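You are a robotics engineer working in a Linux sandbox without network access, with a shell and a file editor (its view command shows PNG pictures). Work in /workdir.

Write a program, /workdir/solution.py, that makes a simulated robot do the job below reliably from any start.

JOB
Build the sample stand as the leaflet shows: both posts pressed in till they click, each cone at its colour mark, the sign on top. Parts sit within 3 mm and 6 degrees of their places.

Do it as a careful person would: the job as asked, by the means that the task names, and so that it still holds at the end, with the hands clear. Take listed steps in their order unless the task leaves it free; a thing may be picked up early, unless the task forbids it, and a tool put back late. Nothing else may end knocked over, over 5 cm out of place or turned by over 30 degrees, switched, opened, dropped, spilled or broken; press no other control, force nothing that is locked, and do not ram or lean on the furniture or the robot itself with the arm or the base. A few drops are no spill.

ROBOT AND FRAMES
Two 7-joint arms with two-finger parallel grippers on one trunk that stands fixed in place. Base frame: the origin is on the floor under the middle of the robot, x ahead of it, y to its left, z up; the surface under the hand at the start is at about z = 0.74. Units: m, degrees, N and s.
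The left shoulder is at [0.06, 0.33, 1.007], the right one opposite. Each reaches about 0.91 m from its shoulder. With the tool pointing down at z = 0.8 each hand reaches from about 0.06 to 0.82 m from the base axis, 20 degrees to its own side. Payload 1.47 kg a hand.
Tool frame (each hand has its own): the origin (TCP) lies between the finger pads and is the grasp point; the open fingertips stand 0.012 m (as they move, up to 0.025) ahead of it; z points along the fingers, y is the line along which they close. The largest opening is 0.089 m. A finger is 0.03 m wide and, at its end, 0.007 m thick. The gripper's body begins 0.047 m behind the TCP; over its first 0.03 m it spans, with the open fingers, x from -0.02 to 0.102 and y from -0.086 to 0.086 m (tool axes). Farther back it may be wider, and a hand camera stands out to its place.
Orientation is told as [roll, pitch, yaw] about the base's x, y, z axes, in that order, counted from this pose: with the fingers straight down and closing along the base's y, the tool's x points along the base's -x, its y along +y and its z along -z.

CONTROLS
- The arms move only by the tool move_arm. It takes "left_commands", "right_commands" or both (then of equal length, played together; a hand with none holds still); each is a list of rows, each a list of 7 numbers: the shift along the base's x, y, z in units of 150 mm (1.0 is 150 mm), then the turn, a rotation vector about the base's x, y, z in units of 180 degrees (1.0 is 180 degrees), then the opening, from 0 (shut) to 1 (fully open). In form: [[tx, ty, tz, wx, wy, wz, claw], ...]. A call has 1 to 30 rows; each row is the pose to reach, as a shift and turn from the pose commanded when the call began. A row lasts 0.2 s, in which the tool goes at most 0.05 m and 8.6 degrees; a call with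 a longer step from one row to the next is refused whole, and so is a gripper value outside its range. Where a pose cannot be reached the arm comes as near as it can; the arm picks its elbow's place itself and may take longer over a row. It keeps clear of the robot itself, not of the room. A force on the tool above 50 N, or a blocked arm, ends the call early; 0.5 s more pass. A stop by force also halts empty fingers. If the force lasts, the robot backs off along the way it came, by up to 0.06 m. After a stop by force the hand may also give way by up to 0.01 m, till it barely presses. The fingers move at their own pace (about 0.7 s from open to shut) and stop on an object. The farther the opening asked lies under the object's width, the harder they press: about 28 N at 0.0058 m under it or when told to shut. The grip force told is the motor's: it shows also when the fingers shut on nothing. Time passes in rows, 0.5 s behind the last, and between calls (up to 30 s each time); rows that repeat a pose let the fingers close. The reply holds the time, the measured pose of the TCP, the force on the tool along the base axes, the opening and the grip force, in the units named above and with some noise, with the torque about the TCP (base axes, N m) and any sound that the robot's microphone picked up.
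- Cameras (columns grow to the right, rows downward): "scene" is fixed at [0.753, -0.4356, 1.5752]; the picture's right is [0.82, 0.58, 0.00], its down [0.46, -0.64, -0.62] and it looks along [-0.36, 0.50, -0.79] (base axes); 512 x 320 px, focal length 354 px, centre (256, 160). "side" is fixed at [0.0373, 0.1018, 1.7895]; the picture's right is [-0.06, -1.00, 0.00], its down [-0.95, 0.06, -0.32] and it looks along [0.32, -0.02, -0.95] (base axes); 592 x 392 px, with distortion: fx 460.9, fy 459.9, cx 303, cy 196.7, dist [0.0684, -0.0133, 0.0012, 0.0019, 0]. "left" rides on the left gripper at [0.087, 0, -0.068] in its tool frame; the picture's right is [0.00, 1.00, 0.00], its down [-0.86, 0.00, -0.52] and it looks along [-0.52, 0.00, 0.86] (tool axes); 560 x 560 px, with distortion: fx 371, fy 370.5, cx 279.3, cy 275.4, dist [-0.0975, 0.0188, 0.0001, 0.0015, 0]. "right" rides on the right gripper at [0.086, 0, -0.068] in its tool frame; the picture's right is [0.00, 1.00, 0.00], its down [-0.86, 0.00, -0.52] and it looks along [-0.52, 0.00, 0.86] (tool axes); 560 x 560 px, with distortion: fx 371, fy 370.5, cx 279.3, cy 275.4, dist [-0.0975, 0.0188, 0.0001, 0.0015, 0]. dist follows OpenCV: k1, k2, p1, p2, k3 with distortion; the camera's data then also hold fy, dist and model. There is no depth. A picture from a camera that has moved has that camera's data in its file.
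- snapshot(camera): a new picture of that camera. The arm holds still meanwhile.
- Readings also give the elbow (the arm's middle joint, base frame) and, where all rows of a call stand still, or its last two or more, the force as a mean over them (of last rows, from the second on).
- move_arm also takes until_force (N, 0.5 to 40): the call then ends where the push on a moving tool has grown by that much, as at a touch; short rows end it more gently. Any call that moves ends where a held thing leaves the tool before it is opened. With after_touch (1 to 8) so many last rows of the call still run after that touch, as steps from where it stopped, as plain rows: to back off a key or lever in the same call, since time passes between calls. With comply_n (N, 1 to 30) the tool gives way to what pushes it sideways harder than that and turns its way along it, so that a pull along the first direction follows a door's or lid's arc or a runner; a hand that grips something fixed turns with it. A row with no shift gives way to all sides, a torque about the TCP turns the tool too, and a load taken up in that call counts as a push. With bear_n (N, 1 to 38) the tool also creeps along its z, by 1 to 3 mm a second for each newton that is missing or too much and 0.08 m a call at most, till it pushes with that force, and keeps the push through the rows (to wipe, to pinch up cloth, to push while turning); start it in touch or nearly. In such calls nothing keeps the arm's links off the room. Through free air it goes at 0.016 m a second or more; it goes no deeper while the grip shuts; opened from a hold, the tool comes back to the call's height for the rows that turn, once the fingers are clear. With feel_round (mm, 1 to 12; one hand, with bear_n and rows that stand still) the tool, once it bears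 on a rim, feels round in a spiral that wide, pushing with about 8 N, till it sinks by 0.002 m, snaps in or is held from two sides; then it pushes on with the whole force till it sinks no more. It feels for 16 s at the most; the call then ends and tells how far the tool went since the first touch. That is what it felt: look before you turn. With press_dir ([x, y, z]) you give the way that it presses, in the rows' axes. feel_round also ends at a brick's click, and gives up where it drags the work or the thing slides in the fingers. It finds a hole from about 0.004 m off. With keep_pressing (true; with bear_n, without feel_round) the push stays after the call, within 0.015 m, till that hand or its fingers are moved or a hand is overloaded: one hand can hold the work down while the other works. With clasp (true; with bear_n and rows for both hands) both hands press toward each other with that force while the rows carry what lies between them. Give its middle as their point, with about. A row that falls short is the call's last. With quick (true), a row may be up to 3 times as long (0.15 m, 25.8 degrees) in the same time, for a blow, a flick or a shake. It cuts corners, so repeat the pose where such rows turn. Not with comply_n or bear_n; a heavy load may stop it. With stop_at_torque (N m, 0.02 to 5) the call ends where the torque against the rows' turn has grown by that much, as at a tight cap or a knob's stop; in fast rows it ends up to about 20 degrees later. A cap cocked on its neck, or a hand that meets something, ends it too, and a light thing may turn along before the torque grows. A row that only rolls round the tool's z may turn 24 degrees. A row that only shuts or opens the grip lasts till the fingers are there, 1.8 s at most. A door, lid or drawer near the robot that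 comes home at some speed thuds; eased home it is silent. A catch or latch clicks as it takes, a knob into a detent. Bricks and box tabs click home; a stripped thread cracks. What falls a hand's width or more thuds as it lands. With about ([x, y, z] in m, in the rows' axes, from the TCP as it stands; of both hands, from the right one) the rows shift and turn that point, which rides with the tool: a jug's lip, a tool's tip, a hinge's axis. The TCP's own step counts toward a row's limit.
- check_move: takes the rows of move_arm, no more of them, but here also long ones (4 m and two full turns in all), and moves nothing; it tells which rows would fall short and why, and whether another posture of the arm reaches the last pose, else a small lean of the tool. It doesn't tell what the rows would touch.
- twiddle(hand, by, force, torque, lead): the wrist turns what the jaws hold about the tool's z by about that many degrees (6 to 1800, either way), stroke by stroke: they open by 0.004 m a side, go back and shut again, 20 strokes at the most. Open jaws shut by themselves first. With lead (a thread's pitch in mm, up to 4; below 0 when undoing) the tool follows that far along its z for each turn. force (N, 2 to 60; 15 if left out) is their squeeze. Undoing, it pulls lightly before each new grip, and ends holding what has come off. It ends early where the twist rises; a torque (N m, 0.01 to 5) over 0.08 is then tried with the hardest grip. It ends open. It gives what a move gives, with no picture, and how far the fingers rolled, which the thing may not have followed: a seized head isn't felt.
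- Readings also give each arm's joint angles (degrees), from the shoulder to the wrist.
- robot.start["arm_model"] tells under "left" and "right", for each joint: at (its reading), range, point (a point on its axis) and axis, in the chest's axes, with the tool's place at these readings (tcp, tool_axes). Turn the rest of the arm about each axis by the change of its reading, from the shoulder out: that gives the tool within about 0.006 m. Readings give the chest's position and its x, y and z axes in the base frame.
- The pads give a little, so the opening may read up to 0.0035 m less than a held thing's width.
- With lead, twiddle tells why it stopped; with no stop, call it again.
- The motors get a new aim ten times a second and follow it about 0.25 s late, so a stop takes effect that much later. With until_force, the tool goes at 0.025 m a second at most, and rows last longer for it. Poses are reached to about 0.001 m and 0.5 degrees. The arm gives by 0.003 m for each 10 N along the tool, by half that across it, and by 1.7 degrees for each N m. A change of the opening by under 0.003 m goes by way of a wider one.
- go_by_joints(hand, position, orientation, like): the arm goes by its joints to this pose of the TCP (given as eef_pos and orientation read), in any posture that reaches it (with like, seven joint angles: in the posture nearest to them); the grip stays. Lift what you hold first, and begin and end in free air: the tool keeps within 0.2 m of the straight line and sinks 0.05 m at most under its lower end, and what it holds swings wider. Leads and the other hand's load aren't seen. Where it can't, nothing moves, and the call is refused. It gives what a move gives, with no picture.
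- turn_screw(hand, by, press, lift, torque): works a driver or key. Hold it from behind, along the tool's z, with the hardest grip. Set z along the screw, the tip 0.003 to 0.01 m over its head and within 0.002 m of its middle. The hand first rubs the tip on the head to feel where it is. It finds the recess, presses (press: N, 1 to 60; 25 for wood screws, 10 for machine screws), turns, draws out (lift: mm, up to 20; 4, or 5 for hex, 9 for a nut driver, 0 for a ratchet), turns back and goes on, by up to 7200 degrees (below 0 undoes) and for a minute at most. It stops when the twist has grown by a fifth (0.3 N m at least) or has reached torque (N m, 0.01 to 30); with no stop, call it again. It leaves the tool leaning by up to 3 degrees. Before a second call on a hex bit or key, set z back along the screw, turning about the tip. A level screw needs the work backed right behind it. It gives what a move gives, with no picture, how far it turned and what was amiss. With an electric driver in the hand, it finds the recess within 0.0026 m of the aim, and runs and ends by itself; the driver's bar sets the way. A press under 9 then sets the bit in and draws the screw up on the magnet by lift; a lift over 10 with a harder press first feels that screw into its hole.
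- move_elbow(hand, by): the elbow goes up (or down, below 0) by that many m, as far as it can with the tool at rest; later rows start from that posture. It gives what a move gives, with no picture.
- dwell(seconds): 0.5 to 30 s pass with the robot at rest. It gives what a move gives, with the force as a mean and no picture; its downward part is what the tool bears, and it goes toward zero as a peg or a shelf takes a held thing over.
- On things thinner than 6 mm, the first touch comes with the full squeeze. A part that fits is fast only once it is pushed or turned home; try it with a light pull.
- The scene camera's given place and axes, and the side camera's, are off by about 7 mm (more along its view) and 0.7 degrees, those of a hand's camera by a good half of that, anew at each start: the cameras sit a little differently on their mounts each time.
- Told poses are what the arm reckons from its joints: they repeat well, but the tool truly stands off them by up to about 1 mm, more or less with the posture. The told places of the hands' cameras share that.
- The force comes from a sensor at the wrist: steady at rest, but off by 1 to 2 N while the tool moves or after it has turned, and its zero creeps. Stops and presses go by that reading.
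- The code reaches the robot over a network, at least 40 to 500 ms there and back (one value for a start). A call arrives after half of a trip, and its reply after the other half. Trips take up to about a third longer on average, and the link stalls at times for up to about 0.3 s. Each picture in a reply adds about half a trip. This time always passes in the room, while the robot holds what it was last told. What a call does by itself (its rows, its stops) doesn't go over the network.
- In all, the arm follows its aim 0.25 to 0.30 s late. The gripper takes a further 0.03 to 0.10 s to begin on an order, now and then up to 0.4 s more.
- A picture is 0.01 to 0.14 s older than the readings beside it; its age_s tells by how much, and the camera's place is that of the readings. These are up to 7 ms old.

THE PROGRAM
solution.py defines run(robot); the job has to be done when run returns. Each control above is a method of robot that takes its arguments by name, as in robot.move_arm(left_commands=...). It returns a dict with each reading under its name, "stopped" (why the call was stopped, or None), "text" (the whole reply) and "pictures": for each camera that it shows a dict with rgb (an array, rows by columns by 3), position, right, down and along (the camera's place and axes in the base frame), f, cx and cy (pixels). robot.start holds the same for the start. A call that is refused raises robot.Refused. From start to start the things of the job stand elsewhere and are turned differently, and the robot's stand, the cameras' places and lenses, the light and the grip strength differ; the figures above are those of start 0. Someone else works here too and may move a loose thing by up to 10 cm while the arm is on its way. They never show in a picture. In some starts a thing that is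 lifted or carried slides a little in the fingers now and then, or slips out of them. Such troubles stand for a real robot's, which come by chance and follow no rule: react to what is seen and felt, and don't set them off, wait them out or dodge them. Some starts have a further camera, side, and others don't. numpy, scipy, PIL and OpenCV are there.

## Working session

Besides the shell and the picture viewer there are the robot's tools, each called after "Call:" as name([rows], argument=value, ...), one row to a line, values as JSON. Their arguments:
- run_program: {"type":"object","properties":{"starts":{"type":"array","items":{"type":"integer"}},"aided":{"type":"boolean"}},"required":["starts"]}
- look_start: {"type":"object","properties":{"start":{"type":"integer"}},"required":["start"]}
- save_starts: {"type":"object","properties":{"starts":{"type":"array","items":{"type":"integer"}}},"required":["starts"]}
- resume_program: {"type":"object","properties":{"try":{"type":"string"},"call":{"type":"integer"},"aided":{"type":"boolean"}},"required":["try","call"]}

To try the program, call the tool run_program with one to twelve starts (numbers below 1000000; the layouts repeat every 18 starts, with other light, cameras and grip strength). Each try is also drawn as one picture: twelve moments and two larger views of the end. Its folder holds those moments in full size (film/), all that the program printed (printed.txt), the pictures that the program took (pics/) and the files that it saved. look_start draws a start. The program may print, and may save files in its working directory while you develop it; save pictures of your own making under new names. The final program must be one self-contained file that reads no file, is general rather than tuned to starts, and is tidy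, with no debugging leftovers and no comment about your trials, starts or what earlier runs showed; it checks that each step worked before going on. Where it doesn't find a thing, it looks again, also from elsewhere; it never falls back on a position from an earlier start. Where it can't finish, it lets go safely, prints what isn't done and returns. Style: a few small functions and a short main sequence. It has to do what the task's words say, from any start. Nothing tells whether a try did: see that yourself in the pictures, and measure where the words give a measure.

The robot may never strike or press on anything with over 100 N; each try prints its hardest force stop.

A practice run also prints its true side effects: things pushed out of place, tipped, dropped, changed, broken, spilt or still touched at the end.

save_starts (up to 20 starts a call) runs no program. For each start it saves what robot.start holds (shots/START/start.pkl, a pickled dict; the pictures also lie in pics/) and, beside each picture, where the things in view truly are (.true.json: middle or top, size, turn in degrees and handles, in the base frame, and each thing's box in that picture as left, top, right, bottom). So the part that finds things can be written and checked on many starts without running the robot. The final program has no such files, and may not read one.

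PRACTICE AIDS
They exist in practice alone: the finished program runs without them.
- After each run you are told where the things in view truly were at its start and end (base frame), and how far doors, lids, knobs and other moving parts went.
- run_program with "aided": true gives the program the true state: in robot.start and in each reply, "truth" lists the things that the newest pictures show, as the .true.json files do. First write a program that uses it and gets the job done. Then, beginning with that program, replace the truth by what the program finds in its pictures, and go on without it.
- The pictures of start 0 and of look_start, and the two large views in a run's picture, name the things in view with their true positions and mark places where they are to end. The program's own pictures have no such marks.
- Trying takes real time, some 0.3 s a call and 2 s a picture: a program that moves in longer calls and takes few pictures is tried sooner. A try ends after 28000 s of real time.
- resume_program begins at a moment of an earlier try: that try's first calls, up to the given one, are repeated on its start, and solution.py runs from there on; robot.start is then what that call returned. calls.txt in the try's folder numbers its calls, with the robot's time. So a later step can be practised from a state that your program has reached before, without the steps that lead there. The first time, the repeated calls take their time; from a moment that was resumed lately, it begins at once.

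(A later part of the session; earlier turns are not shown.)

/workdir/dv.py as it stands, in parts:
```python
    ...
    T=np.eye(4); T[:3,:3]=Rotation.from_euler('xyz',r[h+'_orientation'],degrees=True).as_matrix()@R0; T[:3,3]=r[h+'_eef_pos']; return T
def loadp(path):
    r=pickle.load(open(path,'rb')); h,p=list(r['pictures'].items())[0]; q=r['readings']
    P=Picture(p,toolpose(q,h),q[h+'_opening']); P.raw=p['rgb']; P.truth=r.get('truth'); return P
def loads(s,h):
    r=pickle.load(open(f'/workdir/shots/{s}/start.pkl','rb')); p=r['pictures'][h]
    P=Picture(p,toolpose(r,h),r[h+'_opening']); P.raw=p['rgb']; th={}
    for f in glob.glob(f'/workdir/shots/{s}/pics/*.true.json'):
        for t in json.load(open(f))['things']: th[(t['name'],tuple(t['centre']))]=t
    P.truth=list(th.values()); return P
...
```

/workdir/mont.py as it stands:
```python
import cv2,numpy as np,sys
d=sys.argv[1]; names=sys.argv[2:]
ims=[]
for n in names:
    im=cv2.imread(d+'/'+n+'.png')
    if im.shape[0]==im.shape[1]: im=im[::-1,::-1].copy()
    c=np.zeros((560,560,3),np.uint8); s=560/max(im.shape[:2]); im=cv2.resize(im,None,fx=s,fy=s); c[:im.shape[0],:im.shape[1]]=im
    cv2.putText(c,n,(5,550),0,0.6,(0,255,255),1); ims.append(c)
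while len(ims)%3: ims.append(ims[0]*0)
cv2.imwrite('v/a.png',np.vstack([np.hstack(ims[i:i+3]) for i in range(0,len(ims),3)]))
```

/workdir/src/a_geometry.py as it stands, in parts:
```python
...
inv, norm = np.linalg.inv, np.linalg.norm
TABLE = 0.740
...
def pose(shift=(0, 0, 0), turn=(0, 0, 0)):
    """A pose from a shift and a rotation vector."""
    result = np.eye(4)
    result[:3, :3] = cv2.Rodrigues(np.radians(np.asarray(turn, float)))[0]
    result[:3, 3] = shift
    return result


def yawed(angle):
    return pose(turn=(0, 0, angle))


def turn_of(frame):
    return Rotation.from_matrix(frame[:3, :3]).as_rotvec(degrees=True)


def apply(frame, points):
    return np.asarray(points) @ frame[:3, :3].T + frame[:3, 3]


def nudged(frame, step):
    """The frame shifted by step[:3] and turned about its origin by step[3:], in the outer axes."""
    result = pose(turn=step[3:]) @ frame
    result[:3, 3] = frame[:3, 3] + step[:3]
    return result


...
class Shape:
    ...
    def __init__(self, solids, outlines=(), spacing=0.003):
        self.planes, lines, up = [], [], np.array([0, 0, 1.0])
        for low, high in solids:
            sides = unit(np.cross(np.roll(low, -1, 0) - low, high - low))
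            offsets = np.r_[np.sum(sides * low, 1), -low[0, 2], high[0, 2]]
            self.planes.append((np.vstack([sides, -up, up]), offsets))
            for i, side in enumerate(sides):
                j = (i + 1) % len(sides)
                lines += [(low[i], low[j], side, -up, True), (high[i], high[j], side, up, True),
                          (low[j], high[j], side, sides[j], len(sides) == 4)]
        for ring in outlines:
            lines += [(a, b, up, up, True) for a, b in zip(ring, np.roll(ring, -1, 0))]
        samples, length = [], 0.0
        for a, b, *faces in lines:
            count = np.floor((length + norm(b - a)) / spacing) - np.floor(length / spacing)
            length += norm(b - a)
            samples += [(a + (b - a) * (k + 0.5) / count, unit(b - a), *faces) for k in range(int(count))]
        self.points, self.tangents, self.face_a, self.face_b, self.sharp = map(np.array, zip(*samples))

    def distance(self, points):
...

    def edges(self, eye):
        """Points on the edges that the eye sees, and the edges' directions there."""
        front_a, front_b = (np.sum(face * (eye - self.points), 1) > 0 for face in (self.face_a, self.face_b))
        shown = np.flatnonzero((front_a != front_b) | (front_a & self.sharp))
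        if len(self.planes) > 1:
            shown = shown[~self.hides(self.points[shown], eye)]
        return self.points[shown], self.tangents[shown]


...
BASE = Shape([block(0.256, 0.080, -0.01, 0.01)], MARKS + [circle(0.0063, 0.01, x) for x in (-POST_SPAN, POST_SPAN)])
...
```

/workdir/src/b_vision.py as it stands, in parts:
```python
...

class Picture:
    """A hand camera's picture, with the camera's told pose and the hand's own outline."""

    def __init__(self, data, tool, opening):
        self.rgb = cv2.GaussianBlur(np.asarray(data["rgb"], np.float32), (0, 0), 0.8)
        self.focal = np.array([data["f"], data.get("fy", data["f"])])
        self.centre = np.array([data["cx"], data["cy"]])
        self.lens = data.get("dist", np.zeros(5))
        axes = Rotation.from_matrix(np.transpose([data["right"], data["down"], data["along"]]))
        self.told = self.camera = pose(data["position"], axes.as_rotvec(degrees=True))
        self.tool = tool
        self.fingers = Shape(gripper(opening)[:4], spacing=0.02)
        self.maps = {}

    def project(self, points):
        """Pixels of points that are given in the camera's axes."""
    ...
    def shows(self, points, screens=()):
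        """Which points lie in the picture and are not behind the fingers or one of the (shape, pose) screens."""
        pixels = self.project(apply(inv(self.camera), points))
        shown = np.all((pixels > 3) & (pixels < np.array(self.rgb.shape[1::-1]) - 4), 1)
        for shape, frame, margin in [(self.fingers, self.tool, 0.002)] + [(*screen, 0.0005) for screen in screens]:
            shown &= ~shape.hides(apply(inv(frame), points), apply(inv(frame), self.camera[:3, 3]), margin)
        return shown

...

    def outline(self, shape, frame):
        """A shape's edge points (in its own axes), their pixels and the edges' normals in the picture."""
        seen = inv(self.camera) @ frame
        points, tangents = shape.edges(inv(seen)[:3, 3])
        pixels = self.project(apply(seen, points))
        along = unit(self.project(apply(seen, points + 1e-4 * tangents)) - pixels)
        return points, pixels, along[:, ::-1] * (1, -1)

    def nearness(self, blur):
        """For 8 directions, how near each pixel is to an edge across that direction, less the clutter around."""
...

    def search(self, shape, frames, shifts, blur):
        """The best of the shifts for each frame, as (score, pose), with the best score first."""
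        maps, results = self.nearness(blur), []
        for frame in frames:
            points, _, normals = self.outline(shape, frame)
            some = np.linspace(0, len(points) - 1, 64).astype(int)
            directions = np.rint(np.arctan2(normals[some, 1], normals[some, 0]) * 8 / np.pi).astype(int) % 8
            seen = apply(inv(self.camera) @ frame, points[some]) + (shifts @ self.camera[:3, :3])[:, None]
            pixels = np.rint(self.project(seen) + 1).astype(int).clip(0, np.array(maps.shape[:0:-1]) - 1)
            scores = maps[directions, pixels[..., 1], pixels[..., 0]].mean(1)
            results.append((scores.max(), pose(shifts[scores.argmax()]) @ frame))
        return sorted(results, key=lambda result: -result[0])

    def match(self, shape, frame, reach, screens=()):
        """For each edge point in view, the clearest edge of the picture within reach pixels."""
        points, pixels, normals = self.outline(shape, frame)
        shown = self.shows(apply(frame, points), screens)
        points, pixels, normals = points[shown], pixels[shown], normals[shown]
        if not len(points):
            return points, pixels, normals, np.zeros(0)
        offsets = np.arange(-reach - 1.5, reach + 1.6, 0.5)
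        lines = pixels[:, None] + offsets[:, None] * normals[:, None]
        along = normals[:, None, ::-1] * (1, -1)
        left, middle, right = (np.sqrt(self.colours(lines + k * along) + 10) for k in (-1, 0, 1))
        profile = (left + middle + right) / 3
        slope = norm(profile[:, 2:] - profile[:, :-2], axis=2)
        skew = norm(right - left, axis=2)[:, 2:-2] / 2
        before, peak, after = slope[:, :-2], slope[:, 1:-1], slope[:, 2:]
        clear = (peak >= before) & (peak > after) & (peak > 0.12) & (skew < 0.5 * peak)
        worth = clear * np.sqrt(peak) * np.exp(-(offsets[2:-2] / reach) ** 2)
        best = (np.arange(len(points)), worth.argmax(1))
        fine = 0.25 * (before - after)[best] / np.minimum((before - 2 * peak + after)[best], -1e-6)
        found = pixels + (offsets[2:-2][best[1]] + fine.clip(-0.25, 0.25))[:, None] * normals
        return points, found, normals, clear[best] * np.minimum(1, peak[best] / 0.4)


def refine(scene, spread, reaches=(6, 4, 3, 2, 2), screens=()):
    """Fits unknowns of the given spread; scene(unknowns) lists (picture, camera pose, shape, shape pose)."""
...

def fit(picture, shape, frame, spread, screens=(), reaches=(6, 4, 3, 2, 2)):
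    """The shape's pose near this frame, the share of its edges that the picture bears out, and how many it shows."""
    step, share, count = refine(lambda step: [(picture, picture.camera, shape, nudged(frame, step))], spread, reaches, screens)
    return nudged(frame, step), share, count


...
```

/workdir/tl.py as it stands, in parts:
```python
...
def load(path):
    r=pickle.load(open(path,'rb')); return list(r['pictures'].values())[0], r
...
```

View /workdir/v/m0.png

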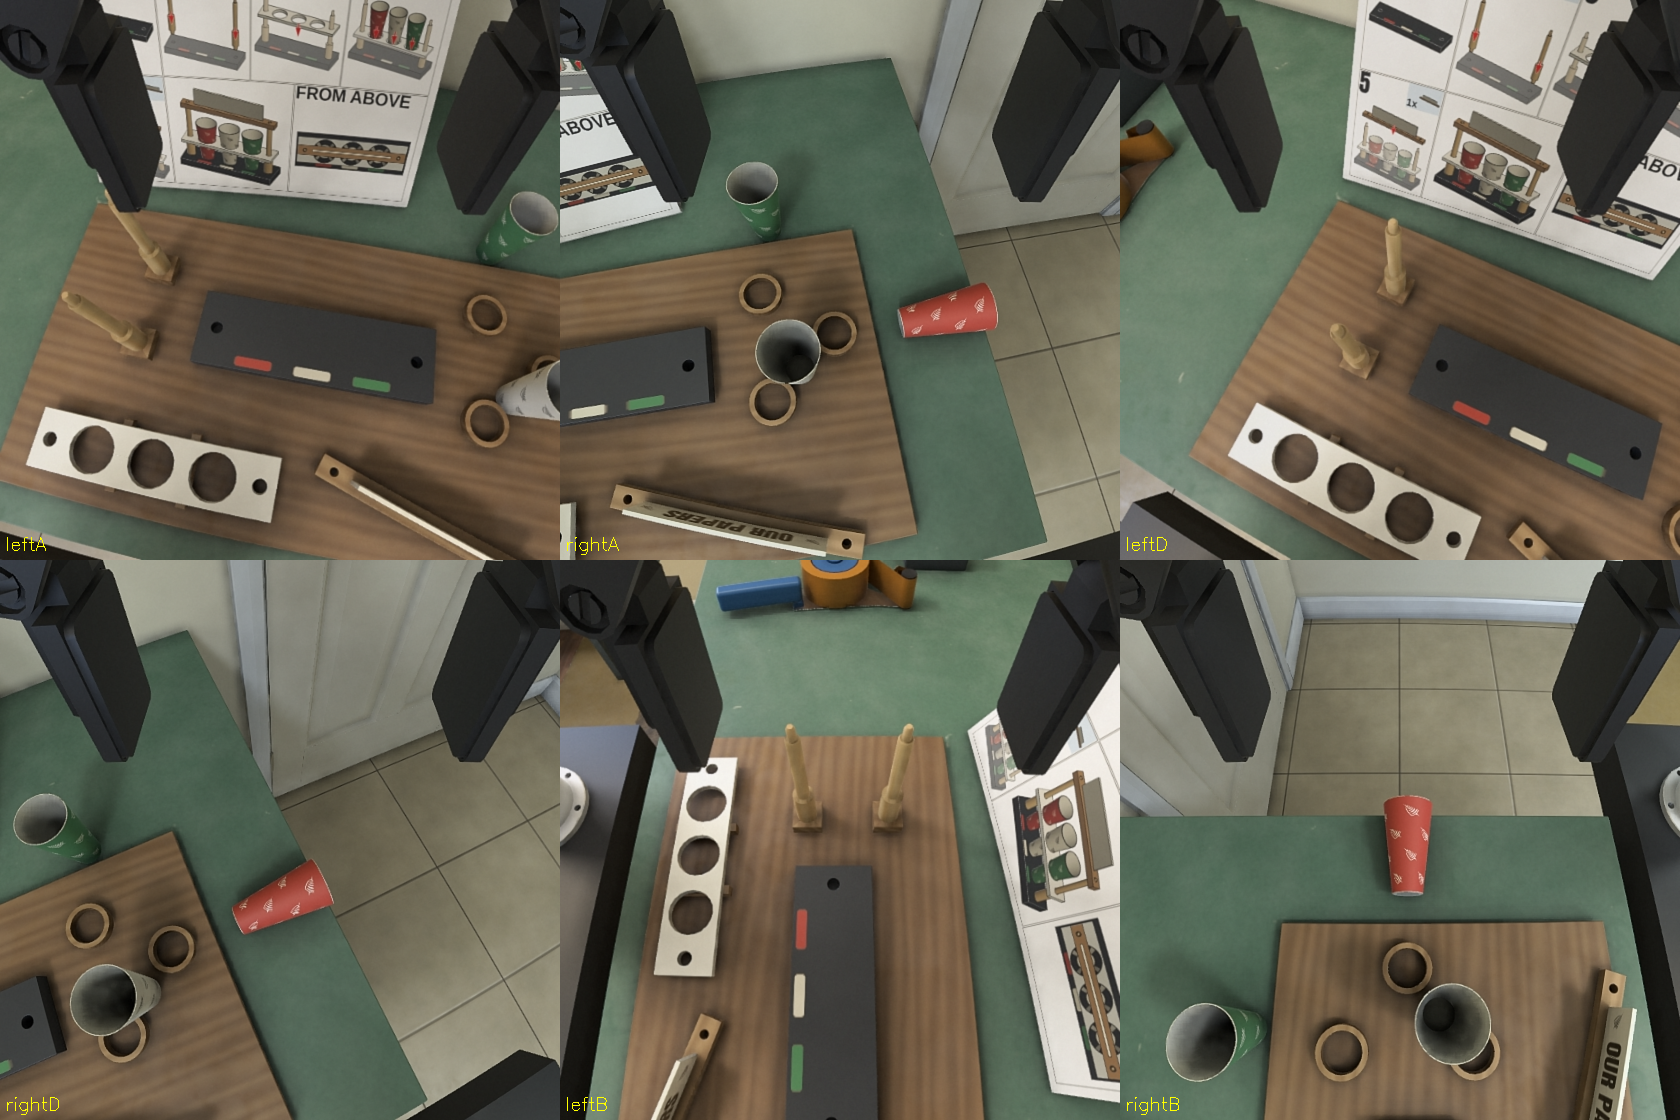

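View /workdir/v/m16.png

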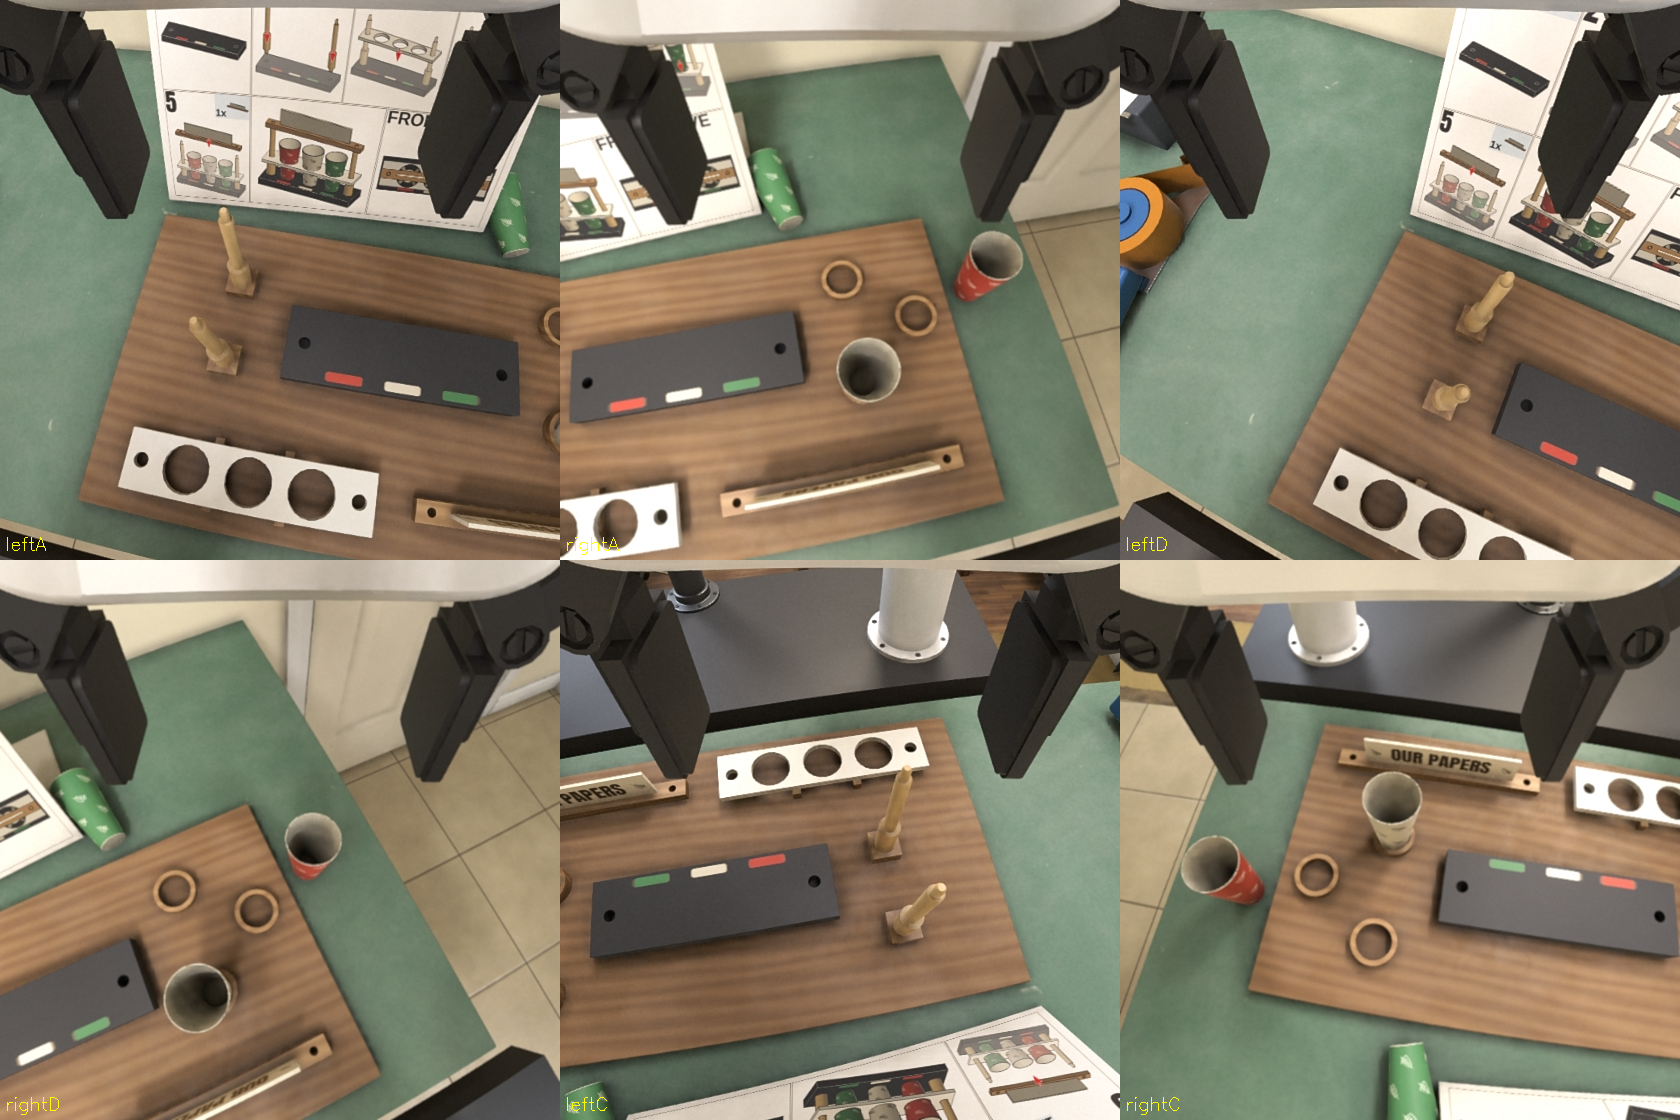

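```bash
cd /workdir; cat > /tmp/p.py <<'E'
import re
s=open('src/b_vision.py').read()
i=s.index('    def search(self'); j=s.index('    def match(self')
s=s[:i]+'''    def scores(self, shape, frame, shifts, blur):
        """For each shift of the frame, how well the shape's edges lie on the picture's, and the share in view."""
        maps = self.nearness(blur)
        points, _, normals = self.outline(shape, frame, rough=True)
        some = np.linspace(0, len(points) - 1, 64).astype(int)
        directions = np.rint(np.arctan2(normals[some, 1], normals[some, 0]) * 8 / np.pi).astype(int) % 8
        seen = apply(inv(self.camera) @ frame, points[some]) + (shifts @ self.camera[:3, :3])[:, None]
        pixels = np.rint(self.project(np.float32(seen)) + 1).astype(int).clip(0, np.array(maps.shape[:0:-1]) - 1)
        found = maps[directions, pixels[..., 1], pixels[..., 0]]
        return found.mean(1), (found != 0).mean(1)

'''+s[j:]
s=s[:s.index('def fit(')]+'''def fit(pictures, shape, frame, spread, screens=(), pivot=None, reaches=(6, 4, 3, 2, 2)):
    """The shape's best pose near this frame; the spread of its shift and turn is given in the pivot's axes."""
    pivot = pose(frame[:3, 3]) if pivot is None else pivot
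    own = inv(pivot) @ frame

    def scene(step):
        moved = pivot @ pose(step[:3], step[3:]) @ own
        return [(picture, picture.camera, shape, moved) for picture in pictures]

    step, share, count = refine(scene, spread, reaches, screens)
    frame = scene(step)[0][3]
    return Sighting(frame, share, count / max(len(picture.outline(shape, frame)[0]) for picture in pictures))


def grid(reach, count, axes=np.eye(3)[:2]):
    return np.array(list(product(np.linspace(-reach, reach, count), repeat=len(axes)))) @ axes


def search(pictures, shape, frames, shifts, blur, keep):
    """The few best and unlike poses that the frames give with these shifts."""
    ranked, best = [], []
    for frame in frames:
        score, in_view = np.sum([picture.scores(shape, frame, shifts, blur) for picture in pictures], 0)
        score /= np.sqrt(np.maximum(in_view, 0.7))
        ranked.append((score.max(), pose(shifts[score.argmax()]) @ frame))
    for score, frame in sorted(ranked, key=lambda entry: -entry[0]):
        if len(best) < keep and all(norm((frame - other)[:3, 3]) > 0.012 or norm(frame - other) > 0.4 for _, other in best):
            best.append((score, frame))
    return best


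def sweep(pictures, shape, rests, around, reach, keep=6):
    """Likely poses of a shape that rests in one of these ways within reach of a point."""
    cells = around * (1, 1, 0) + grid(0.08 * (reach // 0.08), 2 * int(reach // 0.08) + 1) + (0, 0, TABLE + 0.008)
    frames = [pose(cell) @ rest for cell in cells for rest in rests if ((0.15, -0.7) < cell[:2]).all() and (cell[:2] < (0.9, 0.7)).all()
              and any(picture.shows(cell + rest[:3, 3] + grid(0.04, 2)).any() for picture in pictures)]
    fine = np.vstack([grid(0.008, 7) + (0, 0, height) for height in (-0.008, 0.004)])
    likely = [search(pictures, shape, [nudged(frame, (0, 0, 0, 0, 0, turn)) for turn in np.arange(-4.5, 5, 1.5)], fine, 2.5, 1)[0]
              for _, frame in search(pictures, shape, frames, grid(0.036, 10), 6, 8 * keep)]
    return [frame for _, frame in sorted(likely, key=lambda entry: -entry[0])[:keep]]


def track(pictures, shape, frame, screens=()):
    """The shape's best pose within about a centimetre and a few degrees of this frame."""
    frames = [nudged(frame, (0, 0, 0, 0, 0, turn)) for turn in (0, -2, 2, -4, 4)]
    nearby = search(pictures, shape, frames, grid(0.012, 13), 2.5, 1)[0][1]
    return max((fit(pictures, shape, start, RESTING, screens) for start in (frame, nearby)), key=lambda sighting: sighting.share)


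def calibrate(pictures, base):
    """From views of the base from several sides: the camera's offset from its told pose, and a sighting of the base."""
    spread = np.array([0.005] * 3 + [0.5] * 3 + [0.01, 0.01, 0.003, 0.1, 0.1, 2])
    seen = [inv(picture.camera) @ track([picture], BASE, base).pose for picture in pictures]

    def scene(step):
        return [(picture, picture.told @ pose(step[:3], step[3:6]), BASE, nudged(base, step[6:])) for picture in pictures]

    def misfit(guess):
        errors = [picture.project(apply(inv(camera) @ frame, BASE.points[::40])) - picture.project(apply(alone, BASE.points[::40]))
                  for (picture, camera, _, frame), alone in zip(scene(guess * spread), seen)]
        return np.r_[np.ravel(errors), guess]

    rough = least_squares(misfit, np.zeros(12), loss="soft_l1").x * spread
    step, share, _ = refine(lambda step: scene(rough + step), spread, (4, 3, 2, 2))
    return pose((rough + step)[:3], (rough + step)[3:6]), Sighting(nudged(base, (rough + step)[6:]), share, 1)
'''
s=s.replace('''class Picture:''','''Sighting = namedtuple("Sighting", "pose share views")  # the share of the edges borne out, and how many whole views they make
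RESTING = (0.006, 0.006, 0.004, 1, 1, 3)


class Picture:''')
s=s.replace('def __init__(self, data, tool, opening):','def __init__(self, data, tool, opening, mount):')
s=s.replace('''self.told = self.camera = pose(data["position"], axes.as_rotvec(degrees=True))''','''self.told = pose(data["position"], axes.as_rotvec(degrees=True))
        self.camera = self.told @ mount''')
s=s.replace('def outline(self, shape, frame):','def outline(self, shape, frame, rough=False):').replace('shape.edges(inv(seen)[:3, 3])','shape.edges(inv(seen)[:3, 3], 100 if rough else 600)')
open('src/b_vision.py','w').write(s)
s=open('src/a_geometry.py').read()
s=s.replace('''    def edges(self, eye):
        """Points on the edges that the eye sees, and the edges' directions there."""
        front_a, front_b = (np.sum(face * (eye - self.points), 1) > 0 for face in (self.face_a, self.face_b))
        shown = np.flatnonzero((front_a != front_b) | (front_a & self.sharp))
''','''    def edges(self, eye, count):
        """About so many points, at most, on the edges that the eye sees, and the edges' directions there."""
        front_a, front_b = (faces @ eye > offsets for faces, offsets in self.faces)
        shown = np.flatnonzero((front_a != front_b) | (front_a & self.sharp))
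        shown = shown[::max(1, len(shown) // count)]
''')
s=s.replace('''        self.points, self.tangents, self.face_a, self.face_b, self.sharp = map(np.array, zip(*samples))
''','''        self.points, self.tangents, *faces, self.sharp = map(np.array, zip(*samples))
        self.faces = [(normals, np.sum(normals * self.points, 1)) for normals in faces]
''')
open('src/a_geometry.py','w').write(s)
s=open('dv.py').read()
s=s.replace("q[h+'_opening'])","q[h+'_opening'],mount)").replace("r[h+'_opening'])","r[h+'_opening'],mount)").replace('def loadp(path)','def loadp(path,mount=np.eye(4))').replace('def loads(s,h)','def loads(s,h,mount=np.eye(4))')
open('dv.py','w').write(s)
E
python /tmp/p.py
cat > t5.py <<'E'
from dv import *
out={}
for s in (0,2,3,8,9,13,16,17):
  T=loads(s,'left').truth
  b=[t for t in T if 'stand base' in t['name']][0]
  B=pose(b['centre'],(0,0,-90))
  for h in('left','right'):
    P=[loadp(f'runs/006_start{s}/{h}{v}.pkl') for v in 'ABC']; t0=time.time()
    M,g=calibrate(P,nudged(B,np.array([.004,-.005,.003,0,0,1])))
    out[s,h]=M
    print(s,h,(M[:3,3]*1e3).round(1),turn_of(M).round(2),'base',((g.pose-B)[:3,3]*1e3).round(1),turn_of(g.pose@inv(B)).round(2),round(g.share,2),round(time.time()-t0,1))
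pickle.dump(out,open('mounts.pkl','wb'))
E
python t5.py
```

```text
0 left [ 7.7  1.3 -0.7] [-0.27 -0.03 -0.4 ] base [0.4 0.1 2.7] [ 0.04 -0.03  0.16] 0.89 0.5
0 right [-8.9  3.7  1.4] [ 0.4   2.53 -5.96] base [-32.3  -2.9   3.7] [ 0.82 -0.    6.7 ] 0.9 0.4
2 left [-2.1  2.2 -2.3] [-0.12  0.1   0.17] base [ 0.1 -1.9  2. ] [-0.01 -0.01 -0.15] 0.93 0.4
2 right [-2.4  4.8 -5.8] [ 0.41  0.04 -1.14] base [-8.3  2.4 -1. ] [ 0.16 -0.04  1.64] 0.89 0.3
3 left [ 3.1 -0.  -2.9] [ 0.35 -0.12 -0.32] base [-0.3 -2.   2.1] [0.03 0.02 0.2 ] 0.86 0.3
3 right [-1.8 -1.5 -2.3] [-0.39  0.41  0.18] base [ 0.7 -1.   2.6] [ 0.08 -0.01 -0.39] 0.75 0.3
8 left [-1.3 -0.5 -2.6] [ 0.44  0.1  -0.19] base [-0.1 -1.3  2.2] [ 0.03 -0.01  0.22] 0.88 0.3
8 right [ 0.3 -2.5  0.2] [-0.33  0.    0.19] base [ 0.8 -0.3  3.5] [ 0.09 -0.01 -0.24] 0.91 0.3
9 left [2.8 2.8 2.3] [-0.07  0.1   0.03] base [-1.3 -1.1  3.4] [-0.09 -0.   -0.16] 0.85 0.3
9 right [ 3.1  7.6 -1.8] [-0.04 -0.06 -0.12] base [ 0.1 -0.8  0.6] [0.06 0.01 0.05] 0.88 0.3
13 left [ -1.8  -3.1 -10.8] [-0.24 -0.07  0.48] base [-0.6 -0.7  1.4] [ 0.05 -0.05 -0.27] 0.84 0.3
13 right [ 0.9 -0.8 -2.8] [ 0.29 -0.17 -0.45] base [-0.6  1.1  2.4] [ 0.04 -0.04 -0.01] 0.86 0.3
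16 left [ 1.3  0.7 -3.9] [-0.17  0.06  0.21] base [-0.3 -0.9  1.7] [ 0.    0.01 -0.2 ] 0.88 0.3
16 right [-7.6  4.2  2.7] [0.14 0.86 0.52] base [-0.2 -9.7  3.5] [0.07 0.01 0.32] 0.53 0.3
17 left [ 0.1  3.3 -0.9] [-0.27  0.28  0.05] base [-0.5 -1.   2.3] [ 0.02 -0.    0.05] 0.83 0.3
17 right [2.7 3.2 3.2] [0.02 0.37 0.24] base [0.1 0.8 3.4] [ 0.12  0.01 -0.28] 0.83 0.3
```

```bash
cd /workdir; cat > t6.py <<'E'
from dv import *
MS=pickle.load(open('mounts.pkl','rb'))
NAMES={'base':'slate stand base','plate':'white hole plate','sign':'header sign','post':'wooden post','cone':'cone','coneL':'cone','leaf':'stand leaflet'}
def Y(rest,yaws): return [yawed(y)@rest for y in yaws]
MODES={'plate':(PLATE,Y(pose((0,0,.016)),range(0,180,6)),'left'),'sign':(SIGN,Y(pose((0,0,.03)),range(0,180,6)),'right'),'post':(POST,[pose((0,0,.0875))],'left'),'cone':(CONE,[pose((0,0,.05))],'right'),'coneL':(CONE,Y(pose((0,0,.016),(0,83.6,0)),range(0,360,12)),'right'),'leaf':(LEAFLET,Y(pose((0,0,.1245)),range(-120,-59,4)),'left')}
for s in map(int,sys.argv[2:]):
    T=loads(s,'left').truth; line=f'{s}: '
    for m in sys.argv[1].split(','):
        sh,rests,h=MODES[m]; M=MS[s,h] if (s,h) not in ((0,'right'),(2,'right'),(16,'right')) else np.eye(4)
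        P=[loadp(f'runs/006_start{s}/{h}{v}.pkl',M) for v in 'AB']
        for p in P: T=T+[t for t in p.truth if not any(t['centre']==u['centre'] for u in T)]
        t0=time.time(); res=[]
        for f in sweep(P,sh,rests,np.array([.5,0,0]),.6):
            f,q,n=fit(P,sh,f,RESTING)
            good=[t for t in T if NAMES[m] in t['name'] and norm(np.array(t['centre'])-f[:3,3])<0.025 and (t['tilt']>45)==(m=='coneL')]
            res.append((q,n,tuple(good[0]['centre']) if good else None))
        want=[tuple(t['centre']) for t in T if NAMES[m] in t['name'] and (t['tilt']>45)==(m=='coneL')]
        tr=[max([r for r in res if r[2]==w] or [(0,0)])[:2] for w in want]
        fa=max([r[:2] for r in res if r[2] is None and r[1]>0.5] or [(0,0)])
        line+=f"{m} "+','.join(f'{a:.2f}/{b:.1f}' for a,b in tr)+f' F{fa[0]:.2f}/{fa[1]:.1f} ({time.time()-t0:.0f}s)| '
    print(line,flush=True)
E
python t6.py plate,sign,post,cone,coneL,leaf 0 2 3 8 9 13 16 17
```

```text
0: plate 0.92/1.8 F0.60/1.7 (4s)| sign 0.71/1.5 F0.56/1.6 (4s)| post 0.60/2.0,0.68/1.6 F0.35/1.4 (1s)| cone 0.60/1.4,0.40/2.0 F0.42/2.0 (1s)| coneL 0.67/2.0 F0.37/2.0 (4s)| leaf 0.96/0.6 F0.69/0.5 (2s)| 
2: plate 0.99/2.0 F0.64/2.0 (4s)| sign 0.77/1.6 F0.73/0.7 (4s)| post 0.61/1.6,0.56/1.4 F0.25/2.0 (1s)| cone 0.71/2.0,0.81/1.4,0.64/2.0 F0.36/1.9 (1s)| coneL  F0.43/1.0 (4s)| leaf 1.00/0.5 F0.35/0.9 (2s)| 
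3: plate 0.81/2.0 F0.51/2.0 (4s)| sign 0.84/1.7 F0.61/1.1 (4s)| post 0.59/2.0,0.59/2.0 F0.34/1.6 (1s)| cone 0.71/1.4,0.86/1.4 F0.30/2.0 (1s)| coneL 0.78/2.0 F0.59/1.1 (4s)| leaf 0.91/0.5 F0.83/0.5 (2s)| 
8: plate 0.93/1.9 F0.59/2.0 (4s)| sign 0.90/1.9 F0.46/2.0 (4s)| post 0.60/2.0,0.81/2.0 F0.44/0.9 (1s)| cone 0.82/1.9,0.80/2.0,0.77/2.0 F0.30/2.0 (1s)| coneL  F0.67/1.0 (4s)| leaf 0.00/0.0 F0.52/0.7 (2s)| 
9: plate 0.94/1.6 F0.62/1.4 (4s)| sign 0.68/1.8 F0.52/1.9 (4s)| post 0.73/2.0,0.79/2.0 F0.38/1.6 (1s)| cone 0.88/2.0,0.88/2.0 F0.38/1.8 (1s)| coneL 0.91/2.0 F0.53/1.5 (4s)| leaf 0.00/0.0 F0.58/0.6 (2s)| 
13: plate 0.89/1.7 F0.56/1.8 (4s)| sign 0.95/1.9 F0.77/1.9 (4s)| post 0.68/2.0,0.64/2.0 F0.41/1.4 (1s)| cone 0.90/2.0,0.84/2.0,0.78/2.0 F0.28/1.4 (1s)| coneL  F0.66/1.0 (4s)| leaf  F0.45/0.6 (2s)| 
16: plate 0.95/2.0 F0.65/1.8 (4s)| sign 0.76/1.9 F0.63/1.7 (4s)| post 0.57/2.0,0.66/2.0 F0.26/1.5 (1s)| cone 0.81/2.0,0.82/1.4 F0.26/2.0 (1s)| coneL 0.59/2.0 F0.57/1.3 (3s)| leaf 0.94/0.6 F0.88/0.5 (2s)| 
17: plate 0.95/2.0 F0.66/1.8 (3s)| sign 0.77/1.8 F0.58/1.9 (4s)| post 0.74/2.0,0.83/2.0 F0.42/1.7 (1s)| cone 0.82/1.4,0.77/2.0 F0.29/2.0 (1s)| coneL 0.91/2.0 F0.60/1.6 (3s)| leaf 0.98/0.5 F0.59/0.6 (2s)| 
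```

```bash
cd /workdir; python mont.py runs/005_start4 pl2 pl3 pl4 pl5 s2 s3 s4 cream3 red3; grep -n "snap\|go(" runs/005_start4/solution.py | sed -n 8,80p | cut -c1-220
```

```text
36:        b.go(L,g=0,hold=0)
37:        b.go(L,[*src,0.98],ori())
38:        b.go(L,[*dst,0.98],ori())
40:        b.go(L,[*dst,0.88],ori(),step=0.002,until_force=3,hold=0)
41:        b.go(L,[*dst,0.88],ori(),step=0.002,until_force=10,hold=0)
42:        b.go(L,g=0.5,hold=0)
43:        b.go(L,[*dst,0.98],ori())
44:    b.go(L,[0.37,0.07,1.02],ori(),g=1); b.snap(L,'posts0')
46:    b.go(L,[0.435,0.082,1.02],Y); b.snap(L,'posts90')
47:    b.go(L,[0.29,0.222,1.0],Y); b.snap(L,'pl0')
48:    b.go(L,[0.29,0.222,0.86],Y); b.snap(L,'pl1')
49:    b.fine(L,[0.29,0.222,0.778],Y,n=3); b.snap(L,'pl2')
50:    b.go(L,g=0,hold=0); b.snap(L,'pl3')
51:    b.go(L,[0.29,0.222,0.96],Y); b.snap(L,'pl4')
52:    b.fine(L,[0.435,0.082,0.95],Y,n=3); b.snap(L,'pl5')
53:    b.go(L,[0.435,0.082,0.90],Y,step=0.003,until_force=4,hold=0); b.snap(L,'pl6')
54:    b.go(L,[0.435,0.082,0.81],Y,step=0.005,until_force=4,hold=0); b.snap(L,'pl7')
55:    b.go(L,g=0.85,hold=0)
56:    b.go(L,[0.435,0.082,1.0],Y); b.snap(L,'pl8')
57:    b.go(L,[0.35,0.4,1.1],ori())
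61:        b.go(Rr,[*src,1.0],Ys,g=0.85); b.snap(Rr,nm+'0')
62:        b.fine(Rr,[*src,0.847],Ys); b.snap(Rr,nm+'1')
63:        b.go(Rr,g=0.0,hold=0)
64:        b.go(Rr,[*src,1.04],Ys); b.snap(Rr,nm+'2')
65:        b.go(Rr,[*dst,1.04],Yd)
66:        b.fine(Rr,[*dst,0.93],Yd); b.snap(Rr,nm+'3')
67:        b.go(Rr,[*dst,0.86],Yd,step=0.005,until_force=2,hold=0); b.snap(Rr,nm+'4')
68:        b.go(Rr,g=0.8,hold=0)
69:        b.go(Rr,[*dst,1.0],Yd); b.snap(Rr,nm+'5')
70:    b.go(Rr,[0.29,-0.08,1.0],Y,g=0.5); b.snap(Rr,'s0')
71:    b.go(Rr,[0.29,-0.08,0.87],Y); b.snap(Rr,'s1')
72:    b.fine(Rr,[0.29,-0.08,0.795],Y); b.snap(Rr,'s2')
73:    b.go(Rr,g=0.0,hold=0)
74:    b.go(Rr,[0.29,-0.08,1.0],Y); b.snap(Rr,'s3')
75:    b.fine(Rr,[0.435,0.07,0.975],Y,n=3); b.snap(Rr,'s4')
76:    b.go(Rr,[0.435,0.07,0.94],Y,step=0.002,until_force=4,hold=0); b.snap(Rr,'s5')
77:    b.go(Rr,g=0.5,hold=0)
78:    b.go(Rr,[0.435,0.07,1.06],Y); b.snap(Rr,'s6')
79:    b.go(Rr,[0.30,0.0,1.06],ori())
80:    b.go(Rr,[0.30,0.07,0.92],ori(0,-25,0),g=1); b.snap(Rr,'end')
```

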